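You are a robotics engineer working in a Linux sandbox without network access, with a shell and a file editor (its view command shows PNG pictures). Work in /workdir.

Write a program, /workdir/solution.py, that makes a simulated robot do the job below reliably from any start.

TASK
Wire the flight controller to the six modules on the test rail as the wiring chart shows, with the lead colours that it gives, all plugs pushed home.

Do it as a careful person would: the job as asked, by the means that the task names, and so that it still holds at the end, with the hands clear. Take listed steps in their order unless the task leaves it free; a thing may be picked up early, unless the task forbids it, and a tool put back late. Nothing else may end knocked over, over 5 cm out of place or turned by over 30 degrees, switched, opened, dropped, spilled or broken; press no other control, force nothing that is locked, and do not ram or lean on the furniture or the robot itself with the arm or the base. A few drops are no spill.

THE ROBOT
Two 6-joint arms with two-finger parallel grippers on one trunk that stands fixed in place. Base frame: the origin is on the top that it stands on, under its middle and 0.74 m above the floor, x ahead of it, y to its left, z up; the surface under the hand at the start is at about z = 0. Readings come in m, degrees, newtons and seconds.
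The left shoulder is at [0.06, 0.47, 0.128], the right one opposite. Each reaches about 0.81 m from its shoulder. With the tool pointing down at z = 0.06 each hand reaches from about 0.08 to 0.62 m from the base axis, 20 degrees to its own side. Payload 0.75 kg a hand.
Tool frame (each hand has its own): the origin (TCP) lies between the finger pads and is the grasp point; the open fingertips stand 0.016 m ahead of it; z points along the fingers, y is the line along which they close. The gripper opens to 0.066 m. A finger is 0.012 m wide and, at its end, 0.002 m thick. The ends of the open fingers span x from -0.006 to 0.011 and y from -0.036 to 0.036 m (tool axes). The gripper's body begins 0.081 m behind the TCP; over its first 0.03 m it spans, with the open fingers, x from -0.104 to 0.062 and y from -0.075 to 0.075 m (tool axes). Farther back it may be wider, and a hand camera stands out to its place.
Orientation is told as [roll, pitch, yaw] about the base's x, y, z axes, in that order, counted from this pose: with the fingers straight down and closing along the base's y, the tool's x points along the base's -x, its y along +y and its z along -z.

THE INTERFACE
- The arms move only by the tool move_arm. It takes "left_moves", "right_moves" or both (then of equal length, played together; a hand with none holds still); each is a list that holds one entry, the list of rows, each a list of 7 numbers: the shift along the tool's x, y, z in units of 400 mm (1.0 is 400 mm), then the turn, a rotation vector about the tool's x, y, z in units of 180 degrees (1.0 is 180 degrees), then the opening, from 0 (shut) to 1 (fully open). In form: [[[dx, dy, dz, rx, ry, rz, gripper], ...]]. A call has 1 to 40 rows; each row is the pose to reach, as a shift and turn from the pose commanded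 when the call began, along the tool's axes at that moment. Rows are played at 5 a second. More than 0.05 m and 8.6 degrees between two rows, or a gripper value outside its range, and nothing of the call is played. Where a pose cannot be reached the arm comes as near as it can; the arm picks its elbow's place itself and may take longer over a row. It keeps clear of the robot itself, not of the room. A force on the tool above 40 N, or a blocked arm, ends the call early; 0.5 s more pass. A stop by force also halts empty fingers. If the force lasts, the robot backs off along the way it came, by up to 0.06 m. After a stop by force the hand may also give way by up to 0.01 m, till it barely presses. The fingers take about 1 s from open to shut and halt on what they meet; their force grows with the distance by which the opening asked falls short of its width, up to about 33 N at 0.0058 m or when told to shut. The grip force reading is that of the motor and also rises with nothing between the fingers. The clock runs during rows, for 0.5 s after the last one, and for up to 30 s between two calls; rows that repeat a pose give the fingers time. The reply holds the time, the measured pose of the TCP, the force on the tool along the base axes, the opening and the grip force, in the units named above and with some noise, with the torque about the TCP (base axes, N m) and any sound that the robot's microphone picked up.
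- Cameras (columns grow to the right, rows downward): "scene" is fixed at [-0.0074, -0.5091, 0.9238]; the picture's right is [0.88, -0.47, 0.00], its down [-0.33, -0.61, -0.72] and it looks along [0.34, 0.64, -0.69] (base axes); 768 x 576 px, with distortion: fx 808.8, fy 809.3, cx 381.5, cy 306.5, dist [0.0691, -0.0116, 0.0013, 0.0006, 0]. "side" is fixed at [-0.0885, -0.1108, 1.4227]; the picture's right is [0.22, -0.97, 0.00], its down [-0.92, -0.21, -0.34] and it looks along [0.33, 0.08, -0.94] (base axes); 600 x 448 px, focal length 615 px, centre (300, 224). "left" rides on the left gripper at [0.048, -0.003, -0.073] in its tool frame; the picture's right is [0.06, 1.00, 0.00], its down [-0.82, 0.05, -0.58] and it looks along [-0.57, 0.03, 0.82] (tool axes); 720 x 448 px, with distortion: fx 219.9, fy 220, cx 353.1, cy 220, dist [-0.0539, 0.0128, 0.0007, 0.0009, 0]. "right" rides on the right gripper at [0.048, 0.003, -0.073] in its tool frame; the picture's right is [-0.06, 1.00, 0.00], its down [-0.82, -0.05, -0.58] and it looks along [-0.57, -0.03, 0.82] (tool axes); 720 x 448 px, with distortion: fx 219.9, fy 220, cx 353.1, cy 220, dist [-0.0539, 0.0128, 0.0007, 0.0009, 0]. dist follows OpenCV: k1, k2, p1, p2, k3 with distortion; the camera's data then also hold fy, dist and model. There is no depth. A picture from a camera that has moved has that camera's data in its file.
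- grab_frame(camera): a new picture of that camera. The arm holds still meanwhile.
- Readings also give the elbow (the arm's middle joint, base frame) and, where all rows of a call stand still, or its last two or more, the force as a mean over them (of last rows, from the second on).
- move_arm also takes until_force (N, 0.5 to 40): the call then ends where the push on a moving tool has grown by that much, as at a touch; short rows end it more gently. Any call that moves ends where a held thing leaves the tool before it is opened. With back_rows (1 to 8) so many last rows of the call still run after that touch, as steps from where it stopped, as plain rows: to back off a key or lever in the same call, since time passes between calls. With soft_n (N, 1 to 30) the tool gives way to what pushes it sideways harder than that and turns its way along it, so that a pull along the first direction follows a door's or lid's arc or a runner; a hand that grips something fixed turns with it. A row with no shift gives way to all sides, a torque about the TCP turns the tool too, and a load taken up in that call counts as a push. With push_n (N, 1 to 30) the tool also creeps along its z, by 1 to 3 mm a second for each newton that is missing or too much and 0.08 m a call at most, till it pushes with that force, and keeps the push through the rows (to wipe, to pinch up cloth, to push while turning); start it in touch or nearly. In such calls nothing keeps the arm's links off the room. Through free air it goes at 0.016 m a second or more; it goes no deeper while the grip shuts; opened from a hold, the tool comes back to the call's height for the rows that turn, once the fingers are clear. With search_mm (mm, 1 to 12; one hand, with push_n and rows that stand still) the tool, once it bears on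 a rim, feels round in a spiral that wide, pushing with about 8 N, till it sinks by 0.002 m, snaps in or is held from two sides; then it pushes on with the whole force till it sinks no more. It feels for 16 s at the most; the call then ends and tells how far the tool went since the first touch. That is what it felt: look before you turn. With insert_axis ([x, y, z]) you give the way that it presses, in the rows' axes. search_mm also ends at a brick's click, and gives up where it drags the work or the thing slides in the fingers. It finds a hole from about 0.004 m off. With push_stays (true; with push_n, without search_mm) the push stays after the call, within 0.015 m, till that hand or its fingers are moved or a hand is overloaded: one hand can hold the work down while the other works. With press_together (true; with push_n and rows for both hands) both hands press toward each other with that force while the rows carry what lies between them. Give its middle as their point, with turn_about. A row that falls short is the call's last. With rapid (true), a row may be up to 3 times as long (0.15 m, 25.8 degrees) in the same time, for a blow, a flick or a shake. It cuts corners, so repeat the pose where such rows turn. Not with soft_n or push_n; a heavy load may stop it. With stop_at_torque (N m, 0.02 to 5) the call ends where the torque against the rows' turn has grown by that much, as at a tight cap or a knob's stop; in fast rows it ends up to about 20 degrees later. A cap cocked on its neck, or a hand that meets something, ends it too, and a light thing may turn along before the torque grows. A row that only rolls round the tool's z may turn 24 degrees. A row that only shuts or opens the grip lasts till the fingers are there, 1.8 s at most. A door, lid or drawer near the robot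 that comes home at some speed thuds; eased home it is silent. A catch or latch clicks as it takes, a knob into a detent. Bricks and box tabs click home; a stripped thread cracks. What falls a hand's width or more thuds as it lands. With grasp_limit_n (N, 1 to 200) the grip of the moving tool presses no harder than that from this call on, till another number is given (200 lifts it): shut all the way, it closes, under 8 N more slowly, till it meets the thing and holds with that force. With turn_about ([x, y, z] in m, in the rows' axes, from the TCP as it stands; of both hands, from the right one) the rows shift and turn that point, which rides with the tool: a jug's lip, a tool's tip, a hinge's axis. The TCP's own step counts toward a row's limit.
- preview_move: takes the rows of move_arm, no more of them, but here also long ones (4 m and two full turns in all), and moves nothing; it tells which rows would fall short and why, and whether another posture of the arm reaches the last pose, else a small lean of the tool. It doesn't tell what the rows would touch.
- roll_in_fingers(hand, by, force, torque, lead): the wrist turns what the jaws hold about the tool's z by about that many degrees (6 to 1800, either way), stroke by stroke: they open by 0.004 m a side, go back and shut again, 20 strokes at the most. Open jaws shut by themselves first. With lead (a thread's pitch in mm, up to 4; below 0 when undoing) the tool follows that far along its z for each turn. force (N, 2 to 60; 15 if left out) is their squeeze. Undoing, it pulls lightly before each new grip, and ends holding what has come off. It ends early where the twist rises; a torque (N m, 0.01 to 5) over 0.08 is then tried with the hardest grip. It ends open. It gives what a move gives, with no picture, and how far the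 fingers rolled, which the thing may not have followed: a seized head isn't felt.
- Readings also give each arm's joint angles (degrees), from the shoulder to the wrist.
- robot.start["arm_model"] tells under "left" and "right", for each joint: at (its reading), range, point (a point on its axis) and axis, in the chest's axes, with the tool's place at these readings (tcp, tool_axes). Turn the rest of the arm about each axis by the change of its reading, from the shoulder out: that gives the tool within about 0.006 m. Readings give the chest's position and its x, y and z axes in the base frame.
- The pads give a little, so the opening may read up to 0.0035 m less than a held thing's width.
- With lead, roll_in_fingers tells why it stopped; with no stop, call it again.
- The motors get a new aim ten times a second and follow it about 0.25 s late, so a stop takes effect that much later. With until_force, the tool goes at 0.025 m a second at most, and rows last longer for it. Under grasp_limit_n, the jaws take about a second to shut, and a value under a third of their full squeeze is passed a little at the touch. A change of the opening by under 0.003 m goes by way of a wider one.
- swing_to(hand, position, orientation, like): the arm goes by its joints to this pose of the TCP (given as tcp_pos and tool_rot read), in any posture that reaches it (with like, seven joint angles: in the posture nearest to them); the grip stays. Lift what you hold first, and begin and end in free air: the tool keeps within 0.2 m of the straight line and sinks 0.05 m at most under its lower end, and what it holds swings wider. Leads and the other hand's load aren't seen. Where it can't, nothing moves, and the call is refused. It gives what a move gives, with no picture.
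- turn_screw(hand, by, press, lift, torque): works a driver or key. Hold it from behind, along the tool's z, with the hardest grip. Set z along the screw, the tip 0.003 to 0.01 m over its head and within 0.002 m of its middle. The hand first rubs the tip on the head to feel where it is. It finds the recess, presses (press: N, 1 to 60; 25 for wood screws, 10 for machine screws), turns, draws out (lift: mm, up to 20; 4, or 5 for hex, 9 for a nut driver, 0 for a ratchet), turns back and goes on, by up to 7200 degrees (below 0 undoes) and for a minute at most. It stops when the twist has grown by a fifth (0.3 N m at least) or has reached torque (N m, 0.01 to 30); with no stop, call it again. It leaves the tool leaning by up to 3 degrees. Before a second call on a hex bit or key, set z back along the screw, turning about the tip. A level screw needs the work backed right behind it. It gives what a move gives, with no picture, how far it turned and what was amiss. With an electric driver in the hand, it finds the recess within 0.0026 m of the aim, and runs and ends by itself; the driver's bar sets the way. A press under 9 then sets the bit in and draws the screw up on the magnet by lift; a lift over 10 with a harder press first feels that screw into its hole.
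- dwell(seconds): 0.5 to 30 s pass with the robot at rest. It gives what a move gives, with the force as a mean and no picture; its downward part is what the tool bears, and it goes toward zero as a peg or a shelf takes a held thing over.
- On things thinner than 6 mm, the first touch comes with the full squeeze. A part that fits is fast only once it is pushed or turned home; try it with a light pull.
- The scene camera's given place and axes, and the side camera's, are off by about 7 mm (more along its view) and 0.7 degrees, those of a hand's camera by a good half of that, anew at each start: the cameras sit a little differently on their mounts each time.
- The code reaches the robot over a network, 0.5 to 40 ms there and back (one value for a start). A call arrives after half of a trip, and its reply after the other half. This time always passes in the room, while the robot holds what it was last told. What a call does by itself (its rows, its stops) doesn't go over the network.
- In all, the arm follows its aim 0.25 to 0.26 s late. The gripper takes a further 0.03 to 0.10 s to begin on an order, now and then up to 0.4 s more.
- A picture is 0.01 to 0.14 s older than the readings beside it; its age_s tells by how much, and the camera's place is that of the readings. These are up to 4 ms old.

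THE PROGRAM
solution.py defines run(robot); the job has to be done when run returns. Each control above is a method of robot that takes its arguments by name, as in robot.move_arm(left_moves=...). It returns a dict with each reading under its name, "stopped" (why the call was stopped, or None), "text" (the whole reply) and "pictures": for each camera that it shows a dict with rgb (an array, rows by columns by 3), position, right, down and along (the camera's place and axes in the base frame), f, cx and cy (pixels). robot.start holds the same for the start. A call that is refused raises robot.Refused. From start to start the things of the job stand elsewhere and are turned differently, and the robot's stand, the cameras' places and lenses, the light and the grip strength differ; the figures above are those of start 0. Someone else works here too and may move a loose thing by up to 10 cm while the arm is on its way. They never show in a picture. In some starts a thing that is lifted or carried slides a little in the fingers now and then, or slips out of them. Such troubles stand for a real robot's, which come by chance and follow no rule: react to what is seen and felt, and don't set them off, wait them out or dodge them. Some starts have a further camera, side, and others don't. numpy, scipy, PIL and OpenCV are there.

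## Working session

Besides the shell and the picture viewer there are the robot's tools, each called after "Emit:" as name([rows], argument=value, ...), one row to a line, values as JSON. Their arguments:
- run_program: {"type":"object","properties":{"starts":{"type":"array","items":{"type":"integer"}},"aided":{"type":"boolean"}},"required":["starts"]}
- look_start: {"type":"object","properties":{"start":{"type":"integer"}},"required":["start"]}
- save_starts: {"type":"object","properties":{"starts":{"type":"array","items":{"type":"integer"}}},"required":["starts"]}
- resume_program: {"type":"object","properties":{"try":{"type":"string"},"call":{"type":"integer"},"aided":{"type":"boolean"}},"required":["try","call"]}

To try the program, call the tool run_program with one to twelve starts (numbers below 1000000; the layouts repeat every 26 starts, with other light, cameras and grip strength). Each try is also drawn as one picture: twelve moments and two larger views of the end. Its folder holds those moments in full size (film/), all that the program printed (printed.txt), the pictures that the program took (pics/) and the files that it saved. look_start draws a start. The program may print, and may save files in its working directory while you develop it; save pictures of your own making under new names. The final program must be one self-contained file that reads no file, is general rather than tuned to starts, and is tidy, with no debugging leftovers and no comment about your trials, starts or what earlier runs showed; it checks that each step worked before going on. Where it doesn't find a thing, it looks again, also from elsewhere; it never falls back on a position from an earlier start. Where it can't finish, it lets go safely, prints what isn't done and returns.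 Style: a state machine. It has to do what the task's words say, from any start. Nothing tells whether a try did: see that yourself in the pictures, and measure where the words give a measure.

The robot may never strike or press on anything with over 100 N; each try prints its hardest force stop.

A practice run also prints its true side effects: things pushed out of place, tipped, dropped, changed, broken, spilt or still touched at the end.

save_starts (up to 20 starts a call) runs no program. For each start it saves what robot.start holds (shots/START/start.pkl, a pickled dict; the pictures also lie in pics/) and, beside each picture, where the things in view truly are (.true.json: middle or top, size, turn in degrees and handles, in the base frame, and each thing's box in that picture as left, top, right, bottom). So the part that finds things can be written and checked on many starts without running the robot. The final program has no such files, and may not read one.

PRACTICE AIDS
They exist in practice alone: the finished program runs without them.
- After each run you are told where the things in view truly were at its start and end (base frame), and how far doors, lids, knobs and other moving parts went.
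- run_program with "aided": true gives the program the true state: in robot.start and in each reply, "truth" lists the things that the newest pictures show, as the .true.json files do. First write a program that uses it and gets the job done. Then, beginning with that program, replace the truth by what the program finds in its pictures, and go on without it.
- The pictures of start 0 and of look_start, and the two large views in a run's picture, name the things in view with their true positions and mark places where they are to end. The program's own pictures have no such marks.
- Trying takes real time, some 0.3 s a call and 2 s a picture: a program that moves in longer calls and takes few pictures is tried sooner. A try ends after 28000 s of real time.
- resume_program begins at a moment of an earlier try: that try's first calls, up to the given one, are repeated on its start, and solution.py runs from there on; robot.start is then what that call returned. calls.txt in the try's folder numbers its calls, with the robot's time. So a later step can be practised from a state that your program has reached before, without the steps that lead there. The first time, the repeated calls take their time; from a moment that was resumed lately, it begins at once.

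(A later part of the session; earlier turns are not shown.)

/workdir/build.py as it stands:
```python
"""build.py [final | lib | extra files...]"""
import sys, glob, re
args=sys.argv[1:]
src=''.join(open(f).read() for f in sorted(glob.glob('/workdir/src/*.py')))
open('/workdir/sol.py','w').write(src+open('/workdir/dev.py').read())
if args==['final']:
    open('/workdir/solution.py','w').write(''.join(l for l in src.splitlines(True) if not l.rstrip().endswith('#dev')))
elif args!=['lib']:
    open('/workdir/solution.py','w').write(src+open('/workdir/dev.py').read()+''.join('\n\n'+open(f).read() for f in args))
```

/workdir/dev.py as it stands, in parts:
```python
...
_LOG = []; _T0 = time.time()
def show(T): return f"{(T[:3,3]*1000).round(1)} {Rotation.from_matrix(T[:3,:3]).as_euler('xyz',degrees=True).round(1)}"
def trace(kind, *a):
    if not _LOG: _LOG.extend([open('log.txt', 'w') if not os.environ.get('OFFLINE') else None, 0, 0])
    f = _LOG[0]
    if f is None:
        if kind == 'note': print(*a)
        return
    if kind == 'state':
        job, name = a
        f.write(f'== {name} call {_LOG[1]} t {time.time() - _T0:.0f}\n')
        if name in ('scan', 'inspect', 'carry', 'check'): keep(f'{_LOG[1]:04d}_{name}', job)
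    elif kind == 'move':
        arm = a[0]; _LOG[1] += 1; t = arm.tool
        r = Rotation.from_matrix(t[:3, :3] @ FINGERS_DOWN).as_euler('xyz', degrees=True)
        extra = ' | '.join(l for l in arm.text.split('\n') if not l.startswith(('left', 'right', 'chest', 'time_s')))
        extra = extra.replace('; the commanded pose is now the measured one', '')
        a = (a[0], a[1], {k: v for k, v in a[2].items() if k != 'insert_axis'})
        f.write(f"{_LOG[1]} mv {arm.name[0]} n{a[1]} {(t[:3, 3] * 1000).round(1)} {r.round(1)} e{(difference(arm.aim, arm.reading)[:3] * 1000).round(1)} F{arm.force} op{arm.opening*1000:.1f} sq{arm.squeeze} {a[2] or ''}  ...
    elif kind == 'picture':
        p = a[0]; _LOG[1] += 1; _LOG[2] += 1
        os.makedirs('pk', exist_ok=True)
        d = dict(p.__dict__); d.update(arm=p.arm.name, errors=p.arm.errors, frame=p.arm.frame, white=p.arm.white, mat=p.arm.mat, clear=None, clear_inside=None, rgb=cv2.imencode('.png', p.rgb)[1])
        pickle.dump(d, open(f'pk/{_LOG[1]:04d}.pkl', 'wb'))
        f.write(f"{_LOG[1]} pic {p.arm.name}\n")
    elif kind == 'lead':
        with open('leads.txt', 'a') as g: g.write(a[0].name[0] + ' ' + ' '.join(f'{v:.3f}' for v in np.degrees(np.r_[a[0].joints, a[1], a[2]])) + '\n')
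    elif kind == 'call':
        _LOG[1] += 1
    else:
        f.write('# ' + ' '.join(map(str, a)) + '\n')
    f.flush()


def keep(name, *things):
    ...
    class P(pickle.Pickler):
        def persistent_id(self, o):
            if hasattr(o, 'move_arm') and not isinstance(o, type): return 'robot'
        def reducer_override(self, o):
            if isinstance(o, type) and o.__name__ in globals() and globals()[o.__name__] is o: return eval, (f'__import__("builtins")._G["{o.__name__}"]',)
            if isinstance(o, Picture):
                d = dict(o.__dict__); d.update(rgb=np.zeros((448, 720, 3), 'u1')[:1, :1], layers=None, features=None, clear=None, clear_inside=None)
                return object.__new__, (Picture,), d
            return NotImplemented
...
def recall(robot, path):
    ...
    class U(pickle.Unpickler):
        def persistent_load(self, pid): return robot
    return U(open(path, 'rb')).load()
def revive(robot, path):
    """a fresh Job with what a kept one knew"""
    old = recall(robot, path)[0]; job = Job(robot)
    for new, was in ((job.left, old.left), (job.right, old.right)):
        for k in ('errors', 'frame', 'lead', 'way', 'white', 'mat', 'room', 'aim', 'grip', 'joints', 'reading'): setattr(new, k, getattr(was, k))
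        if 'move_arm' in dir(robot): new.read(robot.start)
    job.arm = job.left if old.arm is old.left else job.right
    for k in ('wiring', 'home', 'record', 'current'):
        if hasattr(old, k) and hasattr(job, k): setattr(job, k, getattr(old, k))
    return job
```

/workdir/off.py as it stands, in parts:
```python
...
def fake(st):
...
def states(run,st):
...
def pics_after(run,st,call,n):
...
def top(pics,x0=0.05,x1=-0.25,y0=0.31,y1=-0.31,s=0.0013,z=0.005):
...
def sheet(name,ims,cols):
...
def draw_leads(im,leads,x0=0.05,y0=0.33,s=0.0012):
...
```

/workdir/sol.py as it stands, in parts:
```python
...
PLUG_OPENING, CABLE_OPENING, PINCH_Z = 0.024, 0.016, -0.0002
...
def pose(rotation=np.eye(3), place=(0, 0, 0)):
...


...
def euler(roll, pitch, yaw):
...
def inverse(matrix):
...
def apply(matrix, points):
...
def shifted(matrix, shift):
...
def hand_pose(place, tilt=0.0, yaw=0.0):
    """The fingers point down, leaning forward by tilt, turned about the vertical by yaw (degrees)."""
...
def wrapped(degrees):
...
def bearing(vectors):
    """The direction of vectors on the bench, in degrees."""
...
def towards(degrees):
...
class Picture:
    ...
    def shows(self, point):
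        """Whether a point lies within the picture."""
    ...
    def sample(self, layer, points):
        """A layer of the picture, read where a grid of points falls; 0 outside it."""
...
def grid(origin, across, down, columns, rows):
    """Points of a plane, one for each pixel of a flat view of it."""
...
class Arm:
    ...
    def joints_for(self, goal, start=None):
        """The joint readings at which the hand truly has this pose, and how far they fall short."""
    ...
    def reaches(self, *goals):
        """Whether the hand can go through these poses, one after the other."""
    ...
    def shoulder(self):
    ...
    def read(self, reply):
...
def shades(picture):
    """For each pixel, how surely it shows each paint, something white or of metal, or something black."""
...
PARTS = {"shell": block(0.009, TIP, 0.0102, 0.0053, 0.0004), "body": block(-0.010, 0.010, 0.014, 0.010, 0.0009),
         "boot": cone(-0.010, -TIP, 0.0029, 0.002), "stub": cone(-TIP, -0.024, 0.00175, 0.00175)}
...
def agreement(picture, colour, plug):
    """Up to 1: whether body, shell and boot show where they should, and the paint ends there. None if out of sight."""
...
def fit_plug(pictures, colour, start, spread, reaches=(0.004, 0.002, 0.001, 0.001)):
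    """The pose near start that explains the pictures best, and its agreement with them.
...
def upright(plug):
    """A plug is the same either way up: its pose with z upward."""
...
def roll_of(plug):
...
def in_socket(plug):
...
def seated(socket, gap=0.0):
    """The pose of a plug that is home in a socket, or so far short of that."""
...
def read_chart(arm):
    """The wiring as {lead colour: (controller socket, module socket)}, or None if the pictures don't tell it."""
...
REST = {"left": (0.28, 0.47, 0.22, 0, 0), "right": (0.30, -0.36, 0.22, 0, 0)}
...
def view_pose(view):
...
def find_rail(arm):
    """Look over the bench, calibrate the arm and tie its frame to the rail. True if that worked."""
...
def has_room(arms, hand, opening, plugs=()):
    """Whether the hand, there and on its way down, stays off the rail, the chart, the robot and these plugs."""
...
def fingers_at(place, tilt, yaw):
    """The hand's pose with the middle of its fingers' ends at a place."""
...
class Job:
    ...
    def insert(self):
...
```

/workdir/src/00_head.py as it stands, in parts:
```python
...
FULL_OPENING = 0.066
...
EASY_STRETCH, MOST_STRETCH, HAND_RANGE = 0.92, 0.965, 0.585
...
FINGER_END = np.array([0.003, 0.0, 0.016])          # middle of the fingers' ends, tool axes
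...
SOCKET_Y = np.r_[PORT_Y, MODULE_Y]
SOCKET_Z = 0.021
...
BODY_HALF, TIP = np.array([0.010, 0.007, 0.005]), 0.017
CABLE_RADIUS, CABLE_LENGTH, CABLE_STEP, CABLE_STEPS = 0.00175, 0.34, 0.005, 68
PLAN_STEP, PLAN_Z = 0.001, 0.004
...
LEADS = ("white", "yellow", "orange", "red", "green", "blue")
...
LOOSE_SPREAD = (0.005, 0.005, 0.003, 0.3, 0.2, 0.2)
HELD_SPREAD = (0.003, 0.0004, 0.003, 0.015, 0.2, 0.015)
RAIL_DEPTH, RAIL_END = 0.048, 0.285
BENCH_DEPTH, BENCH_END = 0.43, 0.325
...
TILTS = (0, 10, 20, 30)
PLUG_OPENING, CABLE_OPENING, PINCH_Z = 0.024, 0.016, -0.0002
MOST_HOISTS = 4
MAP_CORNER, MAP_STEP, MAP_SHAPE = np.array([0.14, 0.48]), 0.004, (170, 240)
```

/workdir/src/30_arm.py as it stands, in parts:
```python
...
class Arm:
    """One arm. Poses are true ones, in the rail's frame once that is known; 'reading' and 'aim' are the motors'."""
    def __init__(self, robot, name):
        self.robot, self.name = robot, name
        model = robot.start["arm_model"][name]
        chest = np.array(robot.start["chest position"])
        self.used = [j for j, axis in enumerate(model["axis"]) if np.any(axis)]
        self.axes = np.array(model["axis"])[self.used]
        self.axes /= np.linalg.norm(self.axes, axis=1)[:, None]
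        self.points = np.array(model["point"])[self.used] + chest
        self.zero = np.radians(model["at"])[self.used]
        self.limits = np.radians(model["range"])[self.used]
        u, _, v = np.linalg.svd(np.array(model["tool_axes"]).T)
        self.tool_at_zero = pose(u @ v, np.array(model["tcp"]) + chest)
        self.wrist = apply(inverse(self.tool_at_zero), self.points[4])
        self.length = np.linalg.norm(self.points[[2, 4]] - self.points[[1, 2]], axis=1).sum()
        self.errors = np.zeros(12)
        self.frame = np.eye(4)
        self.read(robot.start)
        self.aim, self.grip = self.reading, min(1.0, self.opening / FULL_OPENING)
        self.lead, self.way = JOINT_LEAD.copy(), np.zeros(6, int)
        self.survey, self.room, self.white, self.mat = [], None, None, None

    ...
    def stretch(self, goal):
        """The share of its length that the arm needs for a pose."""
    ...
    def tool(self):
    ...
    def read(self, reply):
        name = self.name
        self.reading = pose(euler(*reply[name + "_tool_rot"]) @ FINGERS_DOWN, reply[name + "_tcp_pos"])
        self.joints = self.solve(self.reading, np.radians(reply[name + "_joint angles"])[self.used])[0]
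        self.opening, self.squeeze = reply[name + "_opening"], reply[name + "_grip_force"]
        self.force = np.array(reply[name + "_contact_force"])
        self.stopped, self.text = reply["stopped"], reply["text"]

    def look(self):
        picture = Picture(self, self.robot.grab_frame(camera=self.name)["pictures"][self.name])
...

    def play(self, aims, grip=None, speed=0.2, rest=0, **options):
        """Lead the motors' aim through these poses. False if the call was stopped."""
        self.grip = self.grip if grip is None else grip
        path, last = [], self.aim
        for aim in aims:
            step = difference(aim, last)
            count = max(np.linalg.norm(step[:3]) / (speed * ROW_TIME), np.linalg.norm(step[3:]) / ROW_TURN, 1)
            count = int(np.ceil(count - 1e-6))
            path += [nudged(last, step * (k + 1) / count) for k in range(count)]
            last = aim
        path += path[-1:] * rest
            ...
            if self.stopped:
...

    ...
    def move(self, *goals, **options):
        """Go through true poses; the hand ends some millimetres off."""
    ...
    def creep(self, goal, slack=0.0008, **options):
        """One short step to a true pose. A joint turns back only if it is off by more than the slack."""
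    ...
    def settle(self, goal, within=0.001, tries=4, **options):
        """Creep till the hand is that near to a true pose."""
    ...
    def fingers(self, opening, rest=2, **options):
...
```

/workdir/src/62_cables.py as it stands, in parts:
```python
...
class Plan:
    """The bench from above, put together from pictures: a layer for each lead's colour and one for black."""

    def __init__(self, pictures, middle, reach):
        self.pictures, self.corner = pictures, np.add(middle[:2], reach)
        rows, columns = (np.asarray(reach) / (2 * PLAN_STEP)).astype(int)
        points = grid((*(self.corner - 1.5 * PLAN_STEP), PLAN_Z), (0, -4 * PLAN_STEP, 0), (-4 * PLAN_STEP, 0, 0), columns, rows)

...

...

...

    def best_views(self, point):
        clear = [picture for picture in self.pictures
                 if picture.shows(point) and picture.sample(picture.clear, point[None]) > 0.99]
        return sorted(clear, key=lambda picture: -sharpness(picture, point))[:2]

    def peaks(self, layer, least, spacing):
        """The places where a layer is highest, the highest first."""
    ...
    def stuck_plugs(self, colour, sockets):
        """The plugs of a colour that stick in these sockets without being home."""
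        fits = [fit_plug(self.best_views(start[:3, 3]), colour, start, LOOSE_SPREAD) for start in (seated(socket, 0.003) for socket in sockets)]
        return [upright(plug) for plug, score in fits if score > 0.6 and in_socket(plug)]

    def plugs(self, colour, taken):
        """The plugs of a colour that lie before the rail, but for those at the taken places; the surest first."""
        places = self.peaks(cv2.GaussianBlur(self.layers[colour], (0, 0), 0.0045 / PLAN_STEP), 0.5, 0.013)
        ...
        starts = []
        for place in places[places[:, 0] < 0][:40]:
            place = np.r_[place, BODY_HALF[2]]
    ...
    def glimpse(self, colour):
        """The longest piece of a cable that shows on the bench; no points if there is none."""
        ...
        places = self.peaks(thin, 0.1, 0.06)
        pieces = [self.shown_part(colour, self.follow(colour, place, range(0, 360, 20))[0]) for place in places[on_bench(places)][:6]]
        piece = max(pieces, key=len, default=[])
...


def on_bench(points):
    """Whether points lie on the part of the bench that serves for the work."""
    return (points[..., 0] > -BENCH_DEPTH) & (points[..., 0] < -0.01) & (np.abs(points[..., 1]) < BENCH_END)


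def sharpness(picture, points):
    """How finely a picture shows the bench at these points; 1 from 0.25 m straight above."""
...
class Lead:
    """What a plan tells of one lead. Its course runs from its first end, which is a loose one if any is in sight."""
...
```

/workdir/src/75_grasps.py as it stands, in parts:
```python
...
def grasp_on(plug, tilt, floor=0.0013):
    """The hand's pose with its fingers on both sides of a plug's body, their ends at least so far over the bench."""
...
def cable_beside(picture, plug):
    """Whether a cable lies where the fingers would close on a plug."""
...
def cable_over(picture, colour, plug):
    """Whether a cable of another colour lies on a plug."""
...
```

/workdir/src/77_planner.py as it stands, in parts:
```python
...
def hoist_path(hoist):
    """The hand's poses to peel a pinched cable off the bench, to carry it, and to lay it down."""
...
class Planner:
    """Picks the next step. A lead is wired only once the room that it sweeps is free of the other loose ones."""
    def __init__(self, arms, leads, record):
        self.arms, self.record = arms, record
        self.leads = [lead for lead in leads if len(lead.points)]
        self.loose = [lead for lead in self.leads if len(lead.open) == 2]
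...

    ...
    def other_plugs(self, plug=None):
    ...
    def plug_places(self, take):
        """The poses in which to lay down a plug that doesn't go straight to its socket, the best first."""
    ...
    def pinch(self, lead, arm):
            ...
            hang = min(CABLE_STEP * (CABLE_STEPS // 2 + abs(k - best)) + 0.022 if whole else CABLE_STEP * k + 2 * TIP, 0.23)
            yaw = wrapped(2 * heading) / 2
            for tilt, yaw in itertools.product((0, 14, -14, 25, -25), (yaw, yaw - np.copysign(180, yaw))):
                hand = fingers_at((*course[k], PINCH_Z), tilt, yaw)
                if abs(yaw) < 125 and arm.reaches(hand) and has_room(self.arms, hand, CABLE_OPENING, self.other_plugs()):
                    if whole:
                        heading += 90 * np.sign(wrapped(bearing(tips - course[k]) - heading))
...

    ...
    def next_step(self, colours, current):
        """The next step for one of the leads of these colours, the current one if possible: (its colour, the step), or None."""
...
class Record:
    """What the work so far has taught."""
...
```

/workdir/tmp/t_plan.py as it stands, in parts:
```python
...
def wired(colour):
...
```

View /workdir/tmp/a.png

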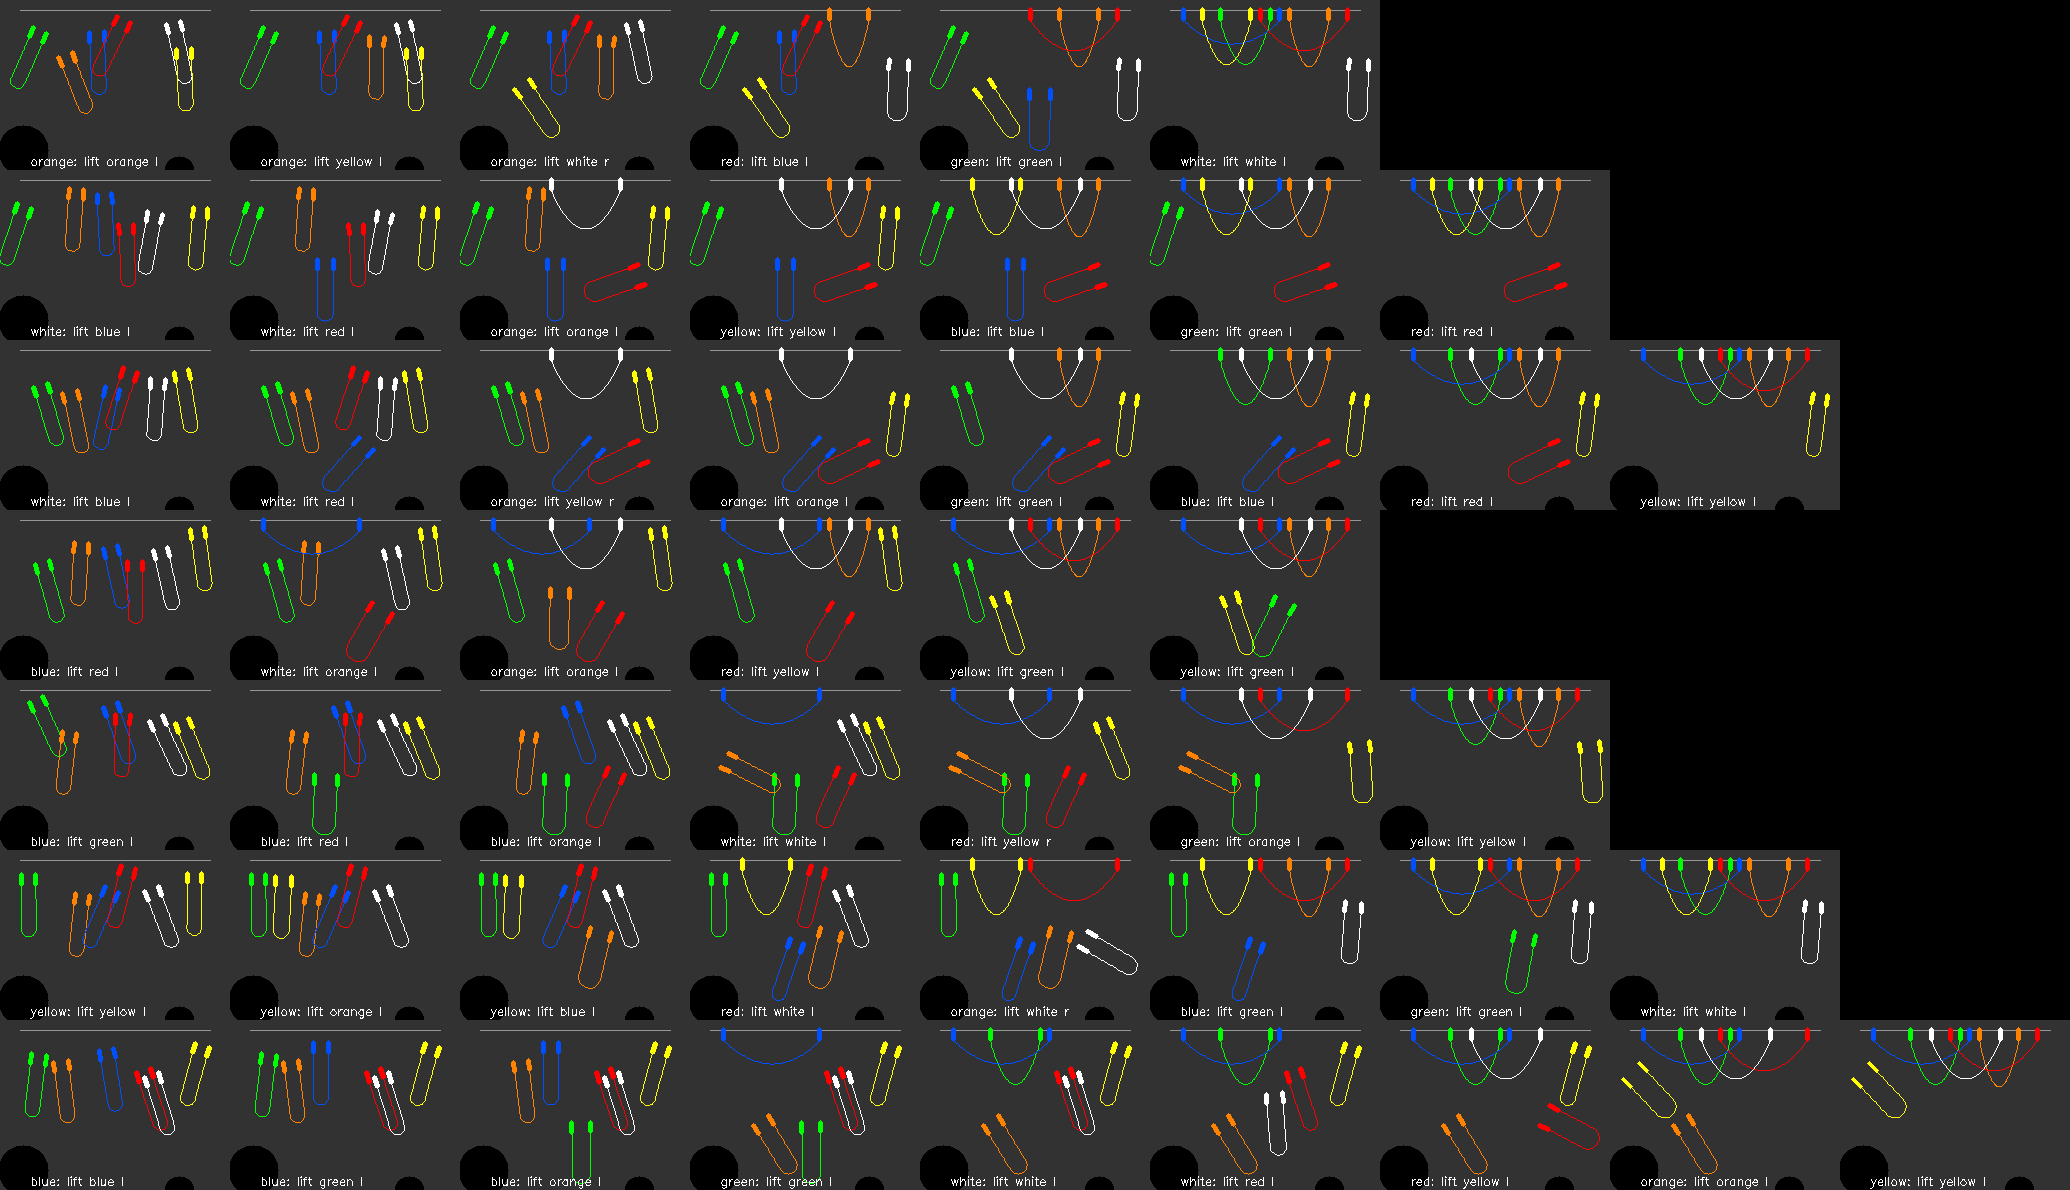

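```bash
cd /workdir && python3 - <<'E'
def sub(f,a,b):
    s=open(f).read(); assert a in s,(f,a); open(f,'w').write(s.replace(a,b))
sub('src/77_planner.py','''            yaw = wrapped(2 * heading) / 2
            for tilt, yaw in itertools.product((0, 14, -14, 25, -25), (yaw, yaw - np.copysign(180, yaw))):
                hand = fingers_at((*course[k], PINCH_Z), tilt, yaw)
                if abs(yaw) < 125 and arm.reaches(hand) and has_room(self.arms, hand, CABLE_OPENING, self.other_plugs()):
''','''            waist = bearing(course[k] - arm.shoulder[:2])
            wrist = wrapped(2 * (heading - waist)) / 2
            for tilt, yaw in itertools.product((0, 14, -14, 25, -25), (waist + wrist, waist + wrist - np.copysign(180, wrist))):
                hand = fingers_at((*course[k], PINCH_Z), tilt, yaw)
                if abs(yaw - waist) < 125 and abs(yaw) < 150 and has_room(self.arms, hand, CABLE_OPENING, self.other_plugs()) and arm.reaches(hand):
''')
E
cat > tmp/t_j.py <<'E'
import sys; sys.path.insert(0,'/workdir')
from off import *
job=revive(fake(11),'runs/014_start11/state/0062_scan.pkl')
for arm,p in ((job.left,(-0.2,-0.1,0.02)),(job.right,(-0.2,-0.2,0.02))):
  print(np.degrees(arm.limits).round().tolist())
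  for yaw in (-90,0,45):
    print(arm.name,yaw,round(bearing(np.array(p)-arm.shoulder)),np.degrees(arm.joints_for(hand_pose(p,0,yaw),np.radians([0,10,90,0,90,0]))[0]).round())
E
python3 build.py lib; python3 tmp/t_j.py
```

```text
[[-175.0, 175.0], [-104.0, 70.0], [2.0, 178.0], [-175.0, 175.0], [-105.0, 126.0], [-175.0, 175.0]]
left -90 -60 [ 60.  25.  96.   0.  62. -33.]
left 0 -60 [60. 25. 96.  0. 62. 57.]
left 45 -60 [ 60.  25.  96.   0.  62. 102.]
[[-175.0, 175.0], [-104.0, 70.0], [2.0, 178.0], [-175.0, 175.0], [-105.0, 126.0], [-175.0, 175.0]]
right -90 65 [ 65.  37.  75.   3.  68. 152.]
right 0 65 [65. 37. 75.  3. 68. 62.]
right 45 65 [65. 37. 75.  3. 68. 17.]
```

```bash
cd /workdir && python3 - <<'E'
def sub(f,a,b):
    s=open(f).read(); assert a in s,(f,a); open(f,'w').write(s.replace(a,b))
f='src/62_cables.py'
sub(f,'''    def __init__(self, pictures, middle, reach):
        self.pictures, self.corner = pictures, np.add(middle[:2], reach)
        rows, columns = (np.asarray(reach) / (2 * PLAN_STEP)).astype(int)
''','''    def __init__(self, pictures, margin):
        self.pictures, self.margin, self.corner = pictures, margin, np.array([0.02, BENCH_END + 0.035]) + margin
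        rows, columns = ((2 * self.corner + (BENCH_DEPTH, 0)) / (4 * PLAN_STEP)).astype(int)
''')
sub(f,'''    def best_views(self, point):
        clear = [picture for picture in self.pictures
                 if picture.shows(point) and picture.sample(picture.clear, point[None]) > 0.99]
        return sorted(clear, key=lambda picture: -sharpness(picture, point))[:2]

''','')
sub(f,"fit_plug(self.best_views(start[:3, 3]), colour, start, LOOSE_SPREAD) for start in (seated(socket, 0.003) for socket in sockets)]","fit_plug(best_views(self.pictures, start), colour, start, LOOSE_SPREAD) for start in (seated(socket, 0.003) for socket in sockets)]")
sub(f,"self.best_views(start[:3, 3])","best_views(self.pictures, start)")
sub(f,"places[places[:, 0] < 0][:40]","places[places[:, 0] < self.margin][:40]")
sub(f,"The plugs of a colour that lie before the rail,","The plugs of a colour that lie about,")
sub(f,"places[on_bench(places)][:6]","places[on_bench(places, self.margin)][:6]")
sub(f,'''def on_bench(points):
    """Whether points lie on the part of the bench that serves for the work."""
    return (points[..., 0] > -BENCH_DEPTH) & (points[..., 0] < -0.01) & (np.abs(points[..., 1]) < BENCH_END)
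''','''def on_bench(points, margin=0.0):
    """Whether points lie on the part of the bench that serves for the work, or within a margin of it."""
    return (points[..., 0] > -BENCH_DEPTH - margin) & (points[..., 0] < margin - 0.01) & (np.abs(points[..., 1]) < BENCH_END + margin)


def best_views(pictures, plug):
    place = plug[:3, 3]
    clear = [picture for picture in pictures if picture.shows(place) and picture.sample(picture.clear, place[None]) > 0.99]
    return sorted(clear, key=lambda picture: -sharpness(picture, place))[:2]
''')
sub('src/00_head.py',"PINCH_Z = 0.024, 0.016, -0.0002","PINCH_Z = 0.024, 0.016, -0.0008")
sub('src/00_head.py',"MOST_HOISTS = 4\n","MOST_HOISTS, MOST_SETBACKS, MOST_STEPS = 4, 10, 70\n")
sub('src/00_head.py',"HELD_SPREAD =","SEATED_SPREAD = (0.004, 0.001, 0.0007, 0.02, 0.03, 0.03)\nHELD_SPREAD =")
sub('src/30_arm.py',"        self.errors = np.zeros(12)\n","        self.errors, self.heard = np.zeros(12), \"\"\n")
sub('src/30_arm.py','''        self.stopped, self.text = reply["stopped"], reply["text"]
''','''        self.stopped, self.text = reply["stopped"], reply["text"]
        self.heard += "".join(line for line in self.text.splitlines() if line.startswith("heard"))
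''')
sub('src/30_arm.py','''    def play(self, aims''','''    def has_heard(self, sound):
        """Whether this sound came since it was last asked for."""
        heard, self.heard = sound in self.heard, self.heard.replace(sound, "")
        return heard

    def play(self, aims''')
open('src/75_grasps.py','a').write('''

def cable_aside(picture, colour, place, yaw):
    """How far a cable lies to the left of a place, across a direction. None if it isn't there."""
    across = np.arange(-0.008, 0.0081, 0.0005)
    points = apply(pose(euler(0, 0, yaw), (*place, CABLE_RADIUS)), grid((-0.003, across[0], 0), (0, 0.0005, 0), (0.001, 0, 0), len(across), 7))
    paint = np.convolve(picture.sample(shades(picture)[colour], points).mean(0), np.ones(5) / 5, "same")
    trace("note", "aside", across[paint.argmax()].round(4), paint.max().round(2))  #dev
    return across[(paint - 10 * np.abs(across)).argmax()] if paint.max() > 0.25 else None
''')
E
cat > src/80_job.py <<'E'


# --------------------------------------------------------------------------- the job

OVERVIEWS = [(-0.05, 0.19, 0.16, -15, 0), (-0.07, -0.10, 0.15, -3, 0), (-0.17, -0.15, 0.16, -15, 0),
             (-0.25, -0.04, 0.17, -25, 0), (-0.15, 0.11, 0.17, -20, 0)]
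WIDE_VIEWS = [(-0.14, 0.33, 0.17, -15, 0), (0.0, 0.30, 0.17, 0, 0), (-0.03, -0.15, 0.17, 20, -45), (-0.20, -0.24, 0.17, 10, -90)]
CHECK_VIEWS = [(-0.03, y, 0.075, 25, 0) for y in (0.215, 0.135, 0.045, -0.045, -0.135)] + [(-0.04, -0.185, 0.075, 30, -15)]


class Job:
    """The state machine: each state is a method that returns the next one."""

    def __init__(self, robot):
        self.arms = self.left, self.right = Arm(robot, "left"), Arm(robot, "right")
        self.arm, self.wiring, self.home, self.record = self.left, {}, set(), Record()
        self.planner = self.current = self.step = self.plug = self.held = None
        self.steps = self.tries = 0

    def run(self, state):
        while state:
            trace("state", self, state.__name__)  #dev
            state = state()

    # -- helpers

    def rise(self, height=0.11):
        if self.arm.tool[2, 3] < height - 0.02:
            self.arm.move(shifted(self.arm.tool, (0, 0, height - self.arm.tool[2, 3])))

    def park(self):
        self.rise()
        self.arm.move(self.arm.frame @ view_pose(REST[self.arm.name]), grip=1.0, speed=0.24)

    def use(self, arm):
        if arm is not self.arm:
            self.park()
        self.arm = arm
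        self.rise()

    def look_from(self, views):
        self.use(self.left)
        pictures = []
        for view in views:
            self.arm.move(view_pose(view), grip=1.0, speed=0.24, rest=1)
            pictures.append(self.arm.look())
        return pictures

    def plugged(self):
        return [(colour, socket) for colour, sockets in self.wiring.items() for socket in sockets if socket in self.home]

    def verify(self):
        """Look closely at the plugs that count as home, and strike off those that aren't."""
        pictures = self.look_from(CHECK_VIEWS)
        for colour, socket in self.plugged():
            plug, score = fit_plug(best_views(pictures, seated(socket)), colour, seated(socket), SEATED_SPREAD)
            gap = seated(socket)[0, 3] - plug[0, 3]
            trace("note", "verify", colour, socket, round(gap * 1000, 1), round(score, 2))  #dev
            if score < 0.3 or (score > 0.55 and gap > 0.0025):
                self.home.remove(socket)

    def plan_with(self, pictures, margin=0.0):
        """Find the leads in these pictures and pick the next step."""
        plan = Plan(pictures, margin)
        leads = [Lead(plan, colour, sockets, self.home) for colour, sockets in self.wiring.items()]
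        self.planner = Planner(self.arms, leads, self.record)
        colours = [colour for colour in self.wiring if self.record.setbacks[colour] < MOST_SETBACKS]
        self.current, self.step = self.planner.next_step(colours, self.current) or (None, None)
        trace("step", self)  #dev

    def let_go(self):
        self.arm.fingers(0.022, rest=3)
        self.arm.move(self.arm.tool @ pose(place=(0, 0, -0.025)), speed=0.05)

    def setback(self, why):
        """Note that a step failed; a lead whose plugs keep failing is to be laid down anew."""
        colour = self.step.lead.colour
        print(f"{colour} lead: {why}")
        trace("note", "SETBACK", colour, why)  #dev
        self.record.setbacks[colour] += 1
        if self.record.setbacks[colour] % 3 == 0:
            self.record.awkward.add(colour)
        return self.scan

    def see_held(self):
        """Measure how the plug lies in the fingers. False if it doesn't show there as it should."""
        picture = self.arm.look()
        pitch = np.degrees(np.arctan2(self.held[2, 0], -self.held[0, 0]))
        starts = [picture.tool @ pose(euler(180, more - pitch, 180), self.held[:3, 3] * [1, 0, 1]) for more in (0, -12, 12)]
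        plug, score = max((fit_plug([picture], self.step.lead.colour, start, HELD_SPREAD) for start in starts), key=lambda fit: fit[1])
        trace("note", "held", show(inverse(picture.tool) @ plug), round(score, 2))  #dev
        if score > 0.5:
            self.held = inverse(picture.tool) @ plug
        return score > 0.65

    def hand_at(self, gap, up=0.0):
        """The hand's pose with the plug's tip so far before its socket."""
        return shifted(seated(self.step.socket, TIP - BODY_HALF[0] + gap), (0, 0, up)) @ inverse(self.held)

    def can_insert(self):
        """Whether the plug, as it now lies in the fingers, can be pushed home."""
        if not self.see_held():
            return False
        hand = self.hand_at(BODY_HALF[0] - TIP)
        hand = shifted(hand, (-0.001, 0, 0))
        return (self.arm.stretch(hand) < MOST_STRETCH + 0.01 and abs(self.held[0, 3] - FINGER_END[0]) < 0.009
                and has_room(self.arms, hand, 0.02, [seated(socket) for socket in self.home]))

    def tip_miss(self):
        return apply(self.arm.tool @ self.held, (TIP, 0, 0)) - (0, SOCKET_Y[self.step.socket], SOCKET_Z)

    # -- states: getting to know the bench

    def survey(self):
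        self.arm = self.right
        for arm in self.arms:
            self.use(arm)
            if not any(find_rail(arm) for _ in range(3)):
                print(f"The {arm.name} hand's camera doesn't find the rail.")
                return self.finish
            self.wiring = self.wiring or read_chart(arm) or {}
        return self.scan if self.wiring else self.reread_chart

    def reread_chart(self):
        self.use(self.left)
        for _ in range(2):
            self.wiring = self.wiring or (find_rail(self.left) and read_chart(self.left)) or {}
        if not self.wiring:
            print("The wiring chart can't be read.")
        return self.scan if self.wiring else self.finish

    def scan(self):
        self.steps += 1
        if len(self.home) == len(SOCKET_Y) or self.steps > MOST_STEPS:
            return self.check
        pictures = self.look_from(OVERVIEWS)
        popped = [arm.has_heard("pop") for arm in self.arms]
        scores = [max([agreement(picture, colour, seated(socket)) or 0 for picture in best_views(pictures, seated(socket))], default=0)
                  for colour, socket in self.plugged()]
        trace("note", "seated", np.round(scores, 2), popped)  #dev
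        if any(popped) or min(scores, default=1) < 0.3:
            self.verify()
        self.plan_with(pictures)
        if self.step is None or any(lead.open and not len(lead.points) for lead in self.planner.all_leads):
            self.plan_with(pictures + self.look_from(WIDE_VIEWS), 0.1)
        if self.step is None:
            self.steps += 5
            self.record.awkward.clear()
            return self.scan
        self.use(self.step.arm)
        return self.pinch if isinstance(self.step, Hoist) else self.inspect

    # -- states: laying a lead down anew

    def pinch(self):
        arm, pinch = self.arm, self.step.pinch
        hand = fingers_at((*pinch.place, PINCH_Z - 0.0005 * min(len(self.record.missed), 4)), pinch.tilt, pinch.yaw)
        arm.move(shifted(hand, (0, 0, 0.10)), shifted(hand, (0, 0, 0.03)), grip=CABLE_OPENING / FULL_OPENING, rest=1)
        aside = cable_aside(arm.look(), self.step.lead.colour, pinch.place, pinch.yaw)
        if aside is not None:
            for height in (0.018, 0.008, 0.0):
                arm.creep(shifted(hand, (*aside * towards(pinch.yaw + 90), height)))
            arm.fingers(0, rest=3)
            if 0.0004 < arm.opening < 0.003:
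                return self.hoist
            self.let_go()
        self.record.missed = np.r_[self.record.missed, [pinch.place]]
        return self.setback("its cable isn't where it was" if aside is None else "the fingers didn't get its cable alone")

    def hoist(self):
        arm, colour = self.arm, self.step.lead.colour
        peel, carry, lay = hoist_path(self.step)
        done = arm.move(*peel, speed=0.08) and arm.move(*carry, speed=0.1, rest=4) and arm.move(*lay, speed=0.06)
        if not done and arm.opening > 0.0004:
            arm.move(shifted(arm.tool, (min(-0.08 - arm.tool[0, 3], 0), 0, 0.04 - arm.tool[2, 3])), speed=0.06)
        self.let_go()
        self.record.hoists[colour] += 1
        self.record.awkward.discard(colour)
        self.record.on_top.add(colour)
        return self.scan if done else self.setback("its cable slipped or caught while it was lifted")

    # -- states: plugging in

    def inspect(self):
        arm, take, colour = self.arm, self.step, self.step.lead.colour
        hand, back = grasp_on(take.plug, take.tilt), -0.015 * take.plug[:3, 0] * [1, 1, 0]
        arm.move(shifted(hand, (0, 0, 0.10)), shifted(hand, back + (0, 0, 0.06)), grip=PLUG_OPENING / FULL_OPENING, rest=1)
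        pictures = [arm.look()]
        fits = [fit_plug(pictures, colour, take.plug @ pose(euler(roll, 0, 0)), LOOSE_SPREAD, (0.006, 0.004, 0.002, 0.001, 0.001))
                for roll in (0, 90)]
        trace("note", "near", *[f"{show(plug)} {score:.2f};" for plug, score in fits])  #dev
        plug, score = fits[int(fits[1][1] > fits[0][1] + 0.03)]
        if score < 0.5:
            return self.setback("its plug isn't where it was")
        arm.move(shifted(grasp_on(plug, take.tilt), (0, 0, 0.024)), speed=0.08, rest=1)
        pictures.append(arm.look())
        plug, score = fit_plug(pictures, colour, plug, LOOSE_SPREAD)
        self.plug = upright(plug)
        trace("note", "close", show(self.plug), round(score, 2))  #dev
        if abs(roll_of(plug)) > 35 or cable_over(pictures[0], colour, self.plug):
            self.record.awkward.add(colour)
            return self.setback("its plug lies on its side or under a cable")
        self.crowded = self.plug[2, 3] < 0.009 and cable_beside(pictures[0], self.plug)
        return self.grasp

    def grasp(self):
        arm, take = self.arm, self.step
        hand = grasp_on(self.plug, take.tilt, 0.004 if self.crowded else 0.0013)
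        for height in (0.017, 0.011, 0.005, 0.001):
            arm.creep(shifted(hand, (0, 0, height)))
        arm.settle(hand, 0.001, 2)
        arm.fingers(0, rest=4)
        self.held = inverse(arm.tool) @ self.plug
        if not 0.0118 < arm.opening < 0.0148:
            arm.look()  #dev
            self.let_go()
            return self.setback("the fingers didn't get its plug squarely")
        if in_socket(self.plug):
            arm.move(shifted(arm.tool, (-0.02, 0, 0)), speed=0.04)
        if not arm.move(shifted(arm.tool, (0, 0, 0.045)), speed=0.06):
            return self.drop_off
        self.tries = 0
        return self.carry if take.direct and not self.crowded and self.can_insert() else self.lay_down

    def carry(self):
        arm = self.arm
        if not (arm.move(self.hand_at(0.04, 0.035), self.hand_at(0.034), speed=0.12) and arm.creep(self.hand_at(0.026))):
            return self.drop_off
        return self.align if self.can_insert() else self.drop_off

    def align(self):
        arm = self.arm
        for _ in range(3):
            if not all(arm.creep(self.hand_at(gap), slack=0.0012) for gap in (0.019, 0.014, 0.010, 0.006, 0.0025)):
                break
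            trace("note", "tip", (self.tip_miss() * 1000).round(1))  #dev
            if np.abs(self.tip_miss()[1:]).max() < 0.0011:
                return self.insert
            arm.move(self.hand_at(0.028), speed=0.05)
        return self.withdraw

    def insert(self):
        arm = self.arm
        arm.creep(self.hand_at(-0.001), slack=0.002)
        arm.look()  #dev
        arm.has_heard("snap")
        arm.play([arm.aim], rest=1, push_n=15, search_mm=3, insert_axis=arm.tool[0, :3].tolist())
        arm.aim = arm.reading
        trace("note", "in", self.step.socket, arm.name, self.step.tilt, (self.tip_miss() * 1000).round(1), "snap" in arm.heard)  #dev
        if not arm.has_heard("snap"):
            arm.look()  #dev
            self.record.misfits[self.step.socket, arm.name, self.step.tilt] += 0.4
            return self.withdraw
        self.home.add(self.step.socket)
        self.record.on_top.clear()
        self.let_go()
        return self.scan

    def withdraw(self):
        self.tries += 1
        self.arm.move(shifted(self.arm.tool, (-0.026 - self.tip_miss()[0], 0, 0)), speed=0.04)
        return self.align if self.tries < 3 and self.can_insert() else self.drop_off

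    def drop_off(self):
        """The plug can't go in as it is held, or has left the fingers."""
        self.setback("its plug didn't go in" if self.arm.opening > 0.004 else "its plug slipped from the fingers")
        return self.lay_down

    def lay_down(self):
        arm, take = self.arm, self.step
        hands = (grasp_on(place, take.tilt) for place in self.planner.plug_places(take))
        hand = next((hand for hand in hands if has_room(self.arms, hand, PLUG_OPENING, self.planner.other_plugs(take.plug)) and arm.reaches(hand)),
                    shifted(grasp_on(self.plug, take.tilt), (-0.04 * in_socket(self.plug), 0, 0)))
        lowest = apply(hand @ self.held, np.r_[PARTS["shell"], PARTS["body"]])[:, 2].min()
        hand = shifted(hand, (0, 0, max(0.001, 0.001 - lowest)))
        if arm.opening > 0.004:
            lifted = shifted(arm.tool, (0, 0, max(0.06 - arm.tool[2, 3], 0)))
            arm.move(lifted, shifted(hand, (0, 0, 0.04)), shifted(hand, (0, 0, 0.008)), speed=0.1) and arm.creep(hand)
        self.let_go()
        return self.scan

    # -- states: the end

    def check(self):
        self.verify()
        return self.finish if len(self.home) == len(SOCKET_Y) or self.steps > MOST_STEPS else self.scan

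    def finish(self):
        self.park()
        missing = [colour for colour in LEADS if not self.home.issuperset(self.wiring.get(colour, [None]))]
        print(f"Not wired: the {', '.join(missing)} lead(s)." if missing else "All six leads are wired.")
        trace("note", "END", self.steps, dict(self.record.hoists), dict(self.record.setbacks))  #dev


def run(robot):
    job = Job(robot)
    job.run(job.survey)
E
python3 - <<'E'
def sub(f,a,b):
    s=open(f).read(); assert a in s,(f,a); open(f,'w').write(s.replace(a,b))
sub('/workdir/src/77_planner.py',"        self.arms, self.record = arms, record\n","        self.arms, self.record, self.all_leads = arms, record, leads\n")
sub('/workdir/dev.py',"    elif kind == 'call':","""    elif kind == 'step':
        job = a[0]; s = job.step
        d = dict(leads=[(l.colour, l.course, l.ends) for l in job.planner.all_leads], text='none')
        if isinstance(s, Take): d.update(text=f'{job.current}: take {s.lead.colour} {s.socket} {s.arm.name[0]} {s.tilt} {"" if s.direct else "relay"}', marks=[s.plug[:2, 3], seated(s.socket)[:2, 3]])
        if isinstance(s, Hoist): d.update(text=f'{job.current}: lift {s.lead.colour} {s.arm.name[0]} yaw {s.pinch.yaw:.0f} to {s.heading}', marks=[s.pinch.place, s.place, s.place + s.pinch.hang * towards(s.heading)])
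        f.write(f"# step {d['text']} {np.round(np.array(d.get('marks', [])) * 1000).astype(int).tolist()}\\n")
        os.makedirs('steps', exist_ok=True); pickle.dump(d, open(f'steps/{_LOG[1]:04d}.pkl', 'wb'))
    elif kind == 'call':""")
sub('/workdir/dev.py',"if name in ('scan', 'inspect', 'carry', 'check')","if name in ('scan', 'check')")
sub('/workdir/dev.py',"def reducer_override(self, o):\n","def reducer_override(self, o):\n            if isinstance(o, (Planner, Take, Hoist)): return type(None), ()\n")
sub('/workdir/dev.py',"if hasattr(o, 'move_arm') and not isinstance(o, type): return 'robot'","if hasattr(o, 'move_arm') and not isinstance(o, type): return 'robot'\n            if isinstance(o, (Planner, Take, Hoist)): return 'none'")
sub('/workdir/dev.py',"            if isinstance(o, (Planner, Take, Hoist)): return type(None), ()\n","")
sub('/workdir/dev.py',"def persistent_load(self, pid): return robot","def persistent_load(self, pid): return robot if pid == 'robot' else None")
sub('/workdir/dev.py',"if hasattr(old, k) and hasattr(job, k): setattr(job, k, getattr(old, k))\n","if hasattr(old, k) and hasattr(job, k): setattr(job, k, getattr(old, k))\n    job.home = set(job.home)\n")
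E
cat > tmp/t_leads.py <<'E'
import sys; sys.path.insert(0,'/workdir')
from off import *
run,st=int(sys.argv[1]),int(sys.argv[2]); ims=[]
job=revive(fake(11),'runs/014_start11/state/0062_scan.pkl'); job.left.joints=job.left.joints_for(view_pose(OVERVIEWS[-1]),np.radians([0,10,90,0,90,0]))[0]; job.right.joints=np.radians([15,0,95,0,85,15])
for v in OVERVIEWS+WIDE_VIEWS+CHECK_VIEWS: print(job.left.reaches(view_pose(v)),job.left.stretch(view_pose(v)).round(2),end='; ')
for n,c,t in states(run,st):
    if n=='over':
        P=pics_after(run,st,c,5); t=time.time(); job.plan_with(P); print(time.time()-t, type(job.step).__name__, job.step.lead.colour)
        pl=Plan(P,0); t=time.time(); G=[types.SimpleNamespace(course=pl.glimpse(k),ends=[]) for k in LEADS]; print([len(g.course) for g in G],time.time()-t)
        ims+=[draw_leads(top(P,x1=-0.42,y0=0.33,y1=-0.33,s=0.0012),L) for L in (job.planner.leads,G)]
sheet('a',ims,2)
E
python3 build.py lib; python3 tmp/t_leads.py 16 11 | cut -c1-250
```

```text
True 0.8; True 0.94; True 0.94; True 0.77; True 0.73; True 0.68; True 0.8; True 0.93; True 0.96; True 0.56; True 0.6; True 0.67; True 0.76; True 0.87; True 0.88; plugs white [-129.3 -101.8    5. ] [ 1.4 -0.1 12.6] 0.97; [-119.6 -144.9    5. ] [-4.8  
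course white 0.93 0.93
plugs yellow [-173.7 -228.5    4.1] [ -0.4   0.6 -14.6] 0.86; [-162.  -186.2    4.6] [ -2.2   1.  -14.2] 0.91;
course yellow 0.74 0.75
plugs red [-116.7    4.4    4.3] [ 0.6  1.1 -1.3] 0.90; [-115.2   48.4    4.4] [-1.1 -0.3 -2.1] 0.89;
course red 0.55 0.54
plugs green [-128.9  202.8    4.4] [  0.1   0.9 -17.7] 0.89; [-115.1  244.5    4.7] [ -0.6   0.8 -17.6] 0.90;
course green 0.96 0.96
plugs blue [-37.6  73.3   4.6] [  1.    0.2 -28. ] 0.92; [-57.6  33.7   4.3] [ -1.1   0.2 -27.7] 0.90;
course blue 0.88 0.89
plugs orange [-33.5 191.2   4.8] [ 0.  -0.3 -3.3] 0.92; [-36.3 147.4   4.8] [-0.3  0.1 -4. ] 0.90;
course orange 0.88 0.88
options
options white 7.8 Hoist blue; white 6.5 Hoist white; yellow 60.4 Hoist blue; yellow 25.3 Hoist yellow; red 7.3 Hoist blue; red 12.2 Hoist white; green 41.9 Hoist orange; green 16.5 Hoist green; blue 7.4 Hoist orange; blue 15.7 Hoist blue; orange 46.2
10.028984785079956 Hoist white
[69, 69, 69, 69, 69, 69] 2.839906930923462
plugs white [-194.7  -35.8    5. ] [  0.1  -0.9 -14. ] 0.92; [-185.7 -105.3    5. ] [ 1.  -0.2  4.4] 0.95;
course white 0.93 0.93
plugs yellow [-143.3 -154.5    4.5] [-0.1 -0.8 -8.8] 0.92; [-173.7 -228.4    3.9] [ -0.7   0.9 -15.8] 0.86;
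course yellow 0.72 0.72
plugs red [-116.6    5.     3.8] [ 5.2  3.3 -0.4] 0.80; [-115.    48.6    4.7] [-7.4 -0.8 -1.8] 0.80;
course red 0.54 0.53
plugs green [-128.7  202.6    4.9] [ -0.3   0.5 -17.9] 0.91; [-114.9  244.3    4.8] [ -0.3   0.5 -17.6] 0.91;
course green 0.96 0.96
plugs blue [-37.6  73.2   4.7] [  1.2   0.5 -27.7] 0.92; [-57.5  34.    4.3] [ -0.6   0.8 -27.5] 0.70;
course blue 0.93 0.93
plugs orange [-20.4 -77.6   4.7] [  0.3  -0.3 -77.7] 0.91; [-57.  -85.9   4.7] [  0.7  -1.  -67.6] 0.93;
course orange 0.87 0.87
options white 13.6 Hoist blue; white 14.7 Hoist white;
6.407059669494629 Hoist blue
[56, 69, 69, 69, 69, 69] 2.620532274246216
plugs white [-194.9  -35.5    4.9] [  0.6  -1.  -13.8] 0.93; [-186. -105.    5.] [1.5 0.  4.7] 0.94;
course white 0.92 0.92
plugs yellow [-143.5 -154.8    4.9] [-2.4  0.2 -8.6] 0.92; [-173.7 -228.5    4. ] [ -0.5   0.5 -15.7] 0.86;
course yellow 0.72 0.72
plugs red [-116.7    4.4    4.3] [ 0.   0.9 -1.1] 0.90; [-115.2   48.3    4.3] [-0.8 -0.5 -2.1] 0.90;
course red 0.53 0.54
plugs green [-128.8  202.7    4.5] [ -0.5   0.6 -17.8] 0.91; [-115.   244.4    4.7] [ -0.8   0.8 -17.5] 0.90;
course green 0.96 0.96
plugs blue [-149.1  111.1    4.8] [-1.5 -1.1 22. ] 0.91; [-175.8  188.5    4.7] [ 0.3 -0.9  7. ] 0.92;
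course blue 0.92 0.92
plugs orange [-20.1 -79.    4.9] [  0.2   0.2 -83.8] 0.92; [-56.3 -83.3   4.8] [  0.9  -0.6 -76.4] 0.93;
course orange 0.85 0.86
options white 12.4 Hoist orange; white 13.0 Hoist white;
5.422223806381226 Hoist orange
[69, 69, 69, 69, 28, 69] 2.735203504562378
```

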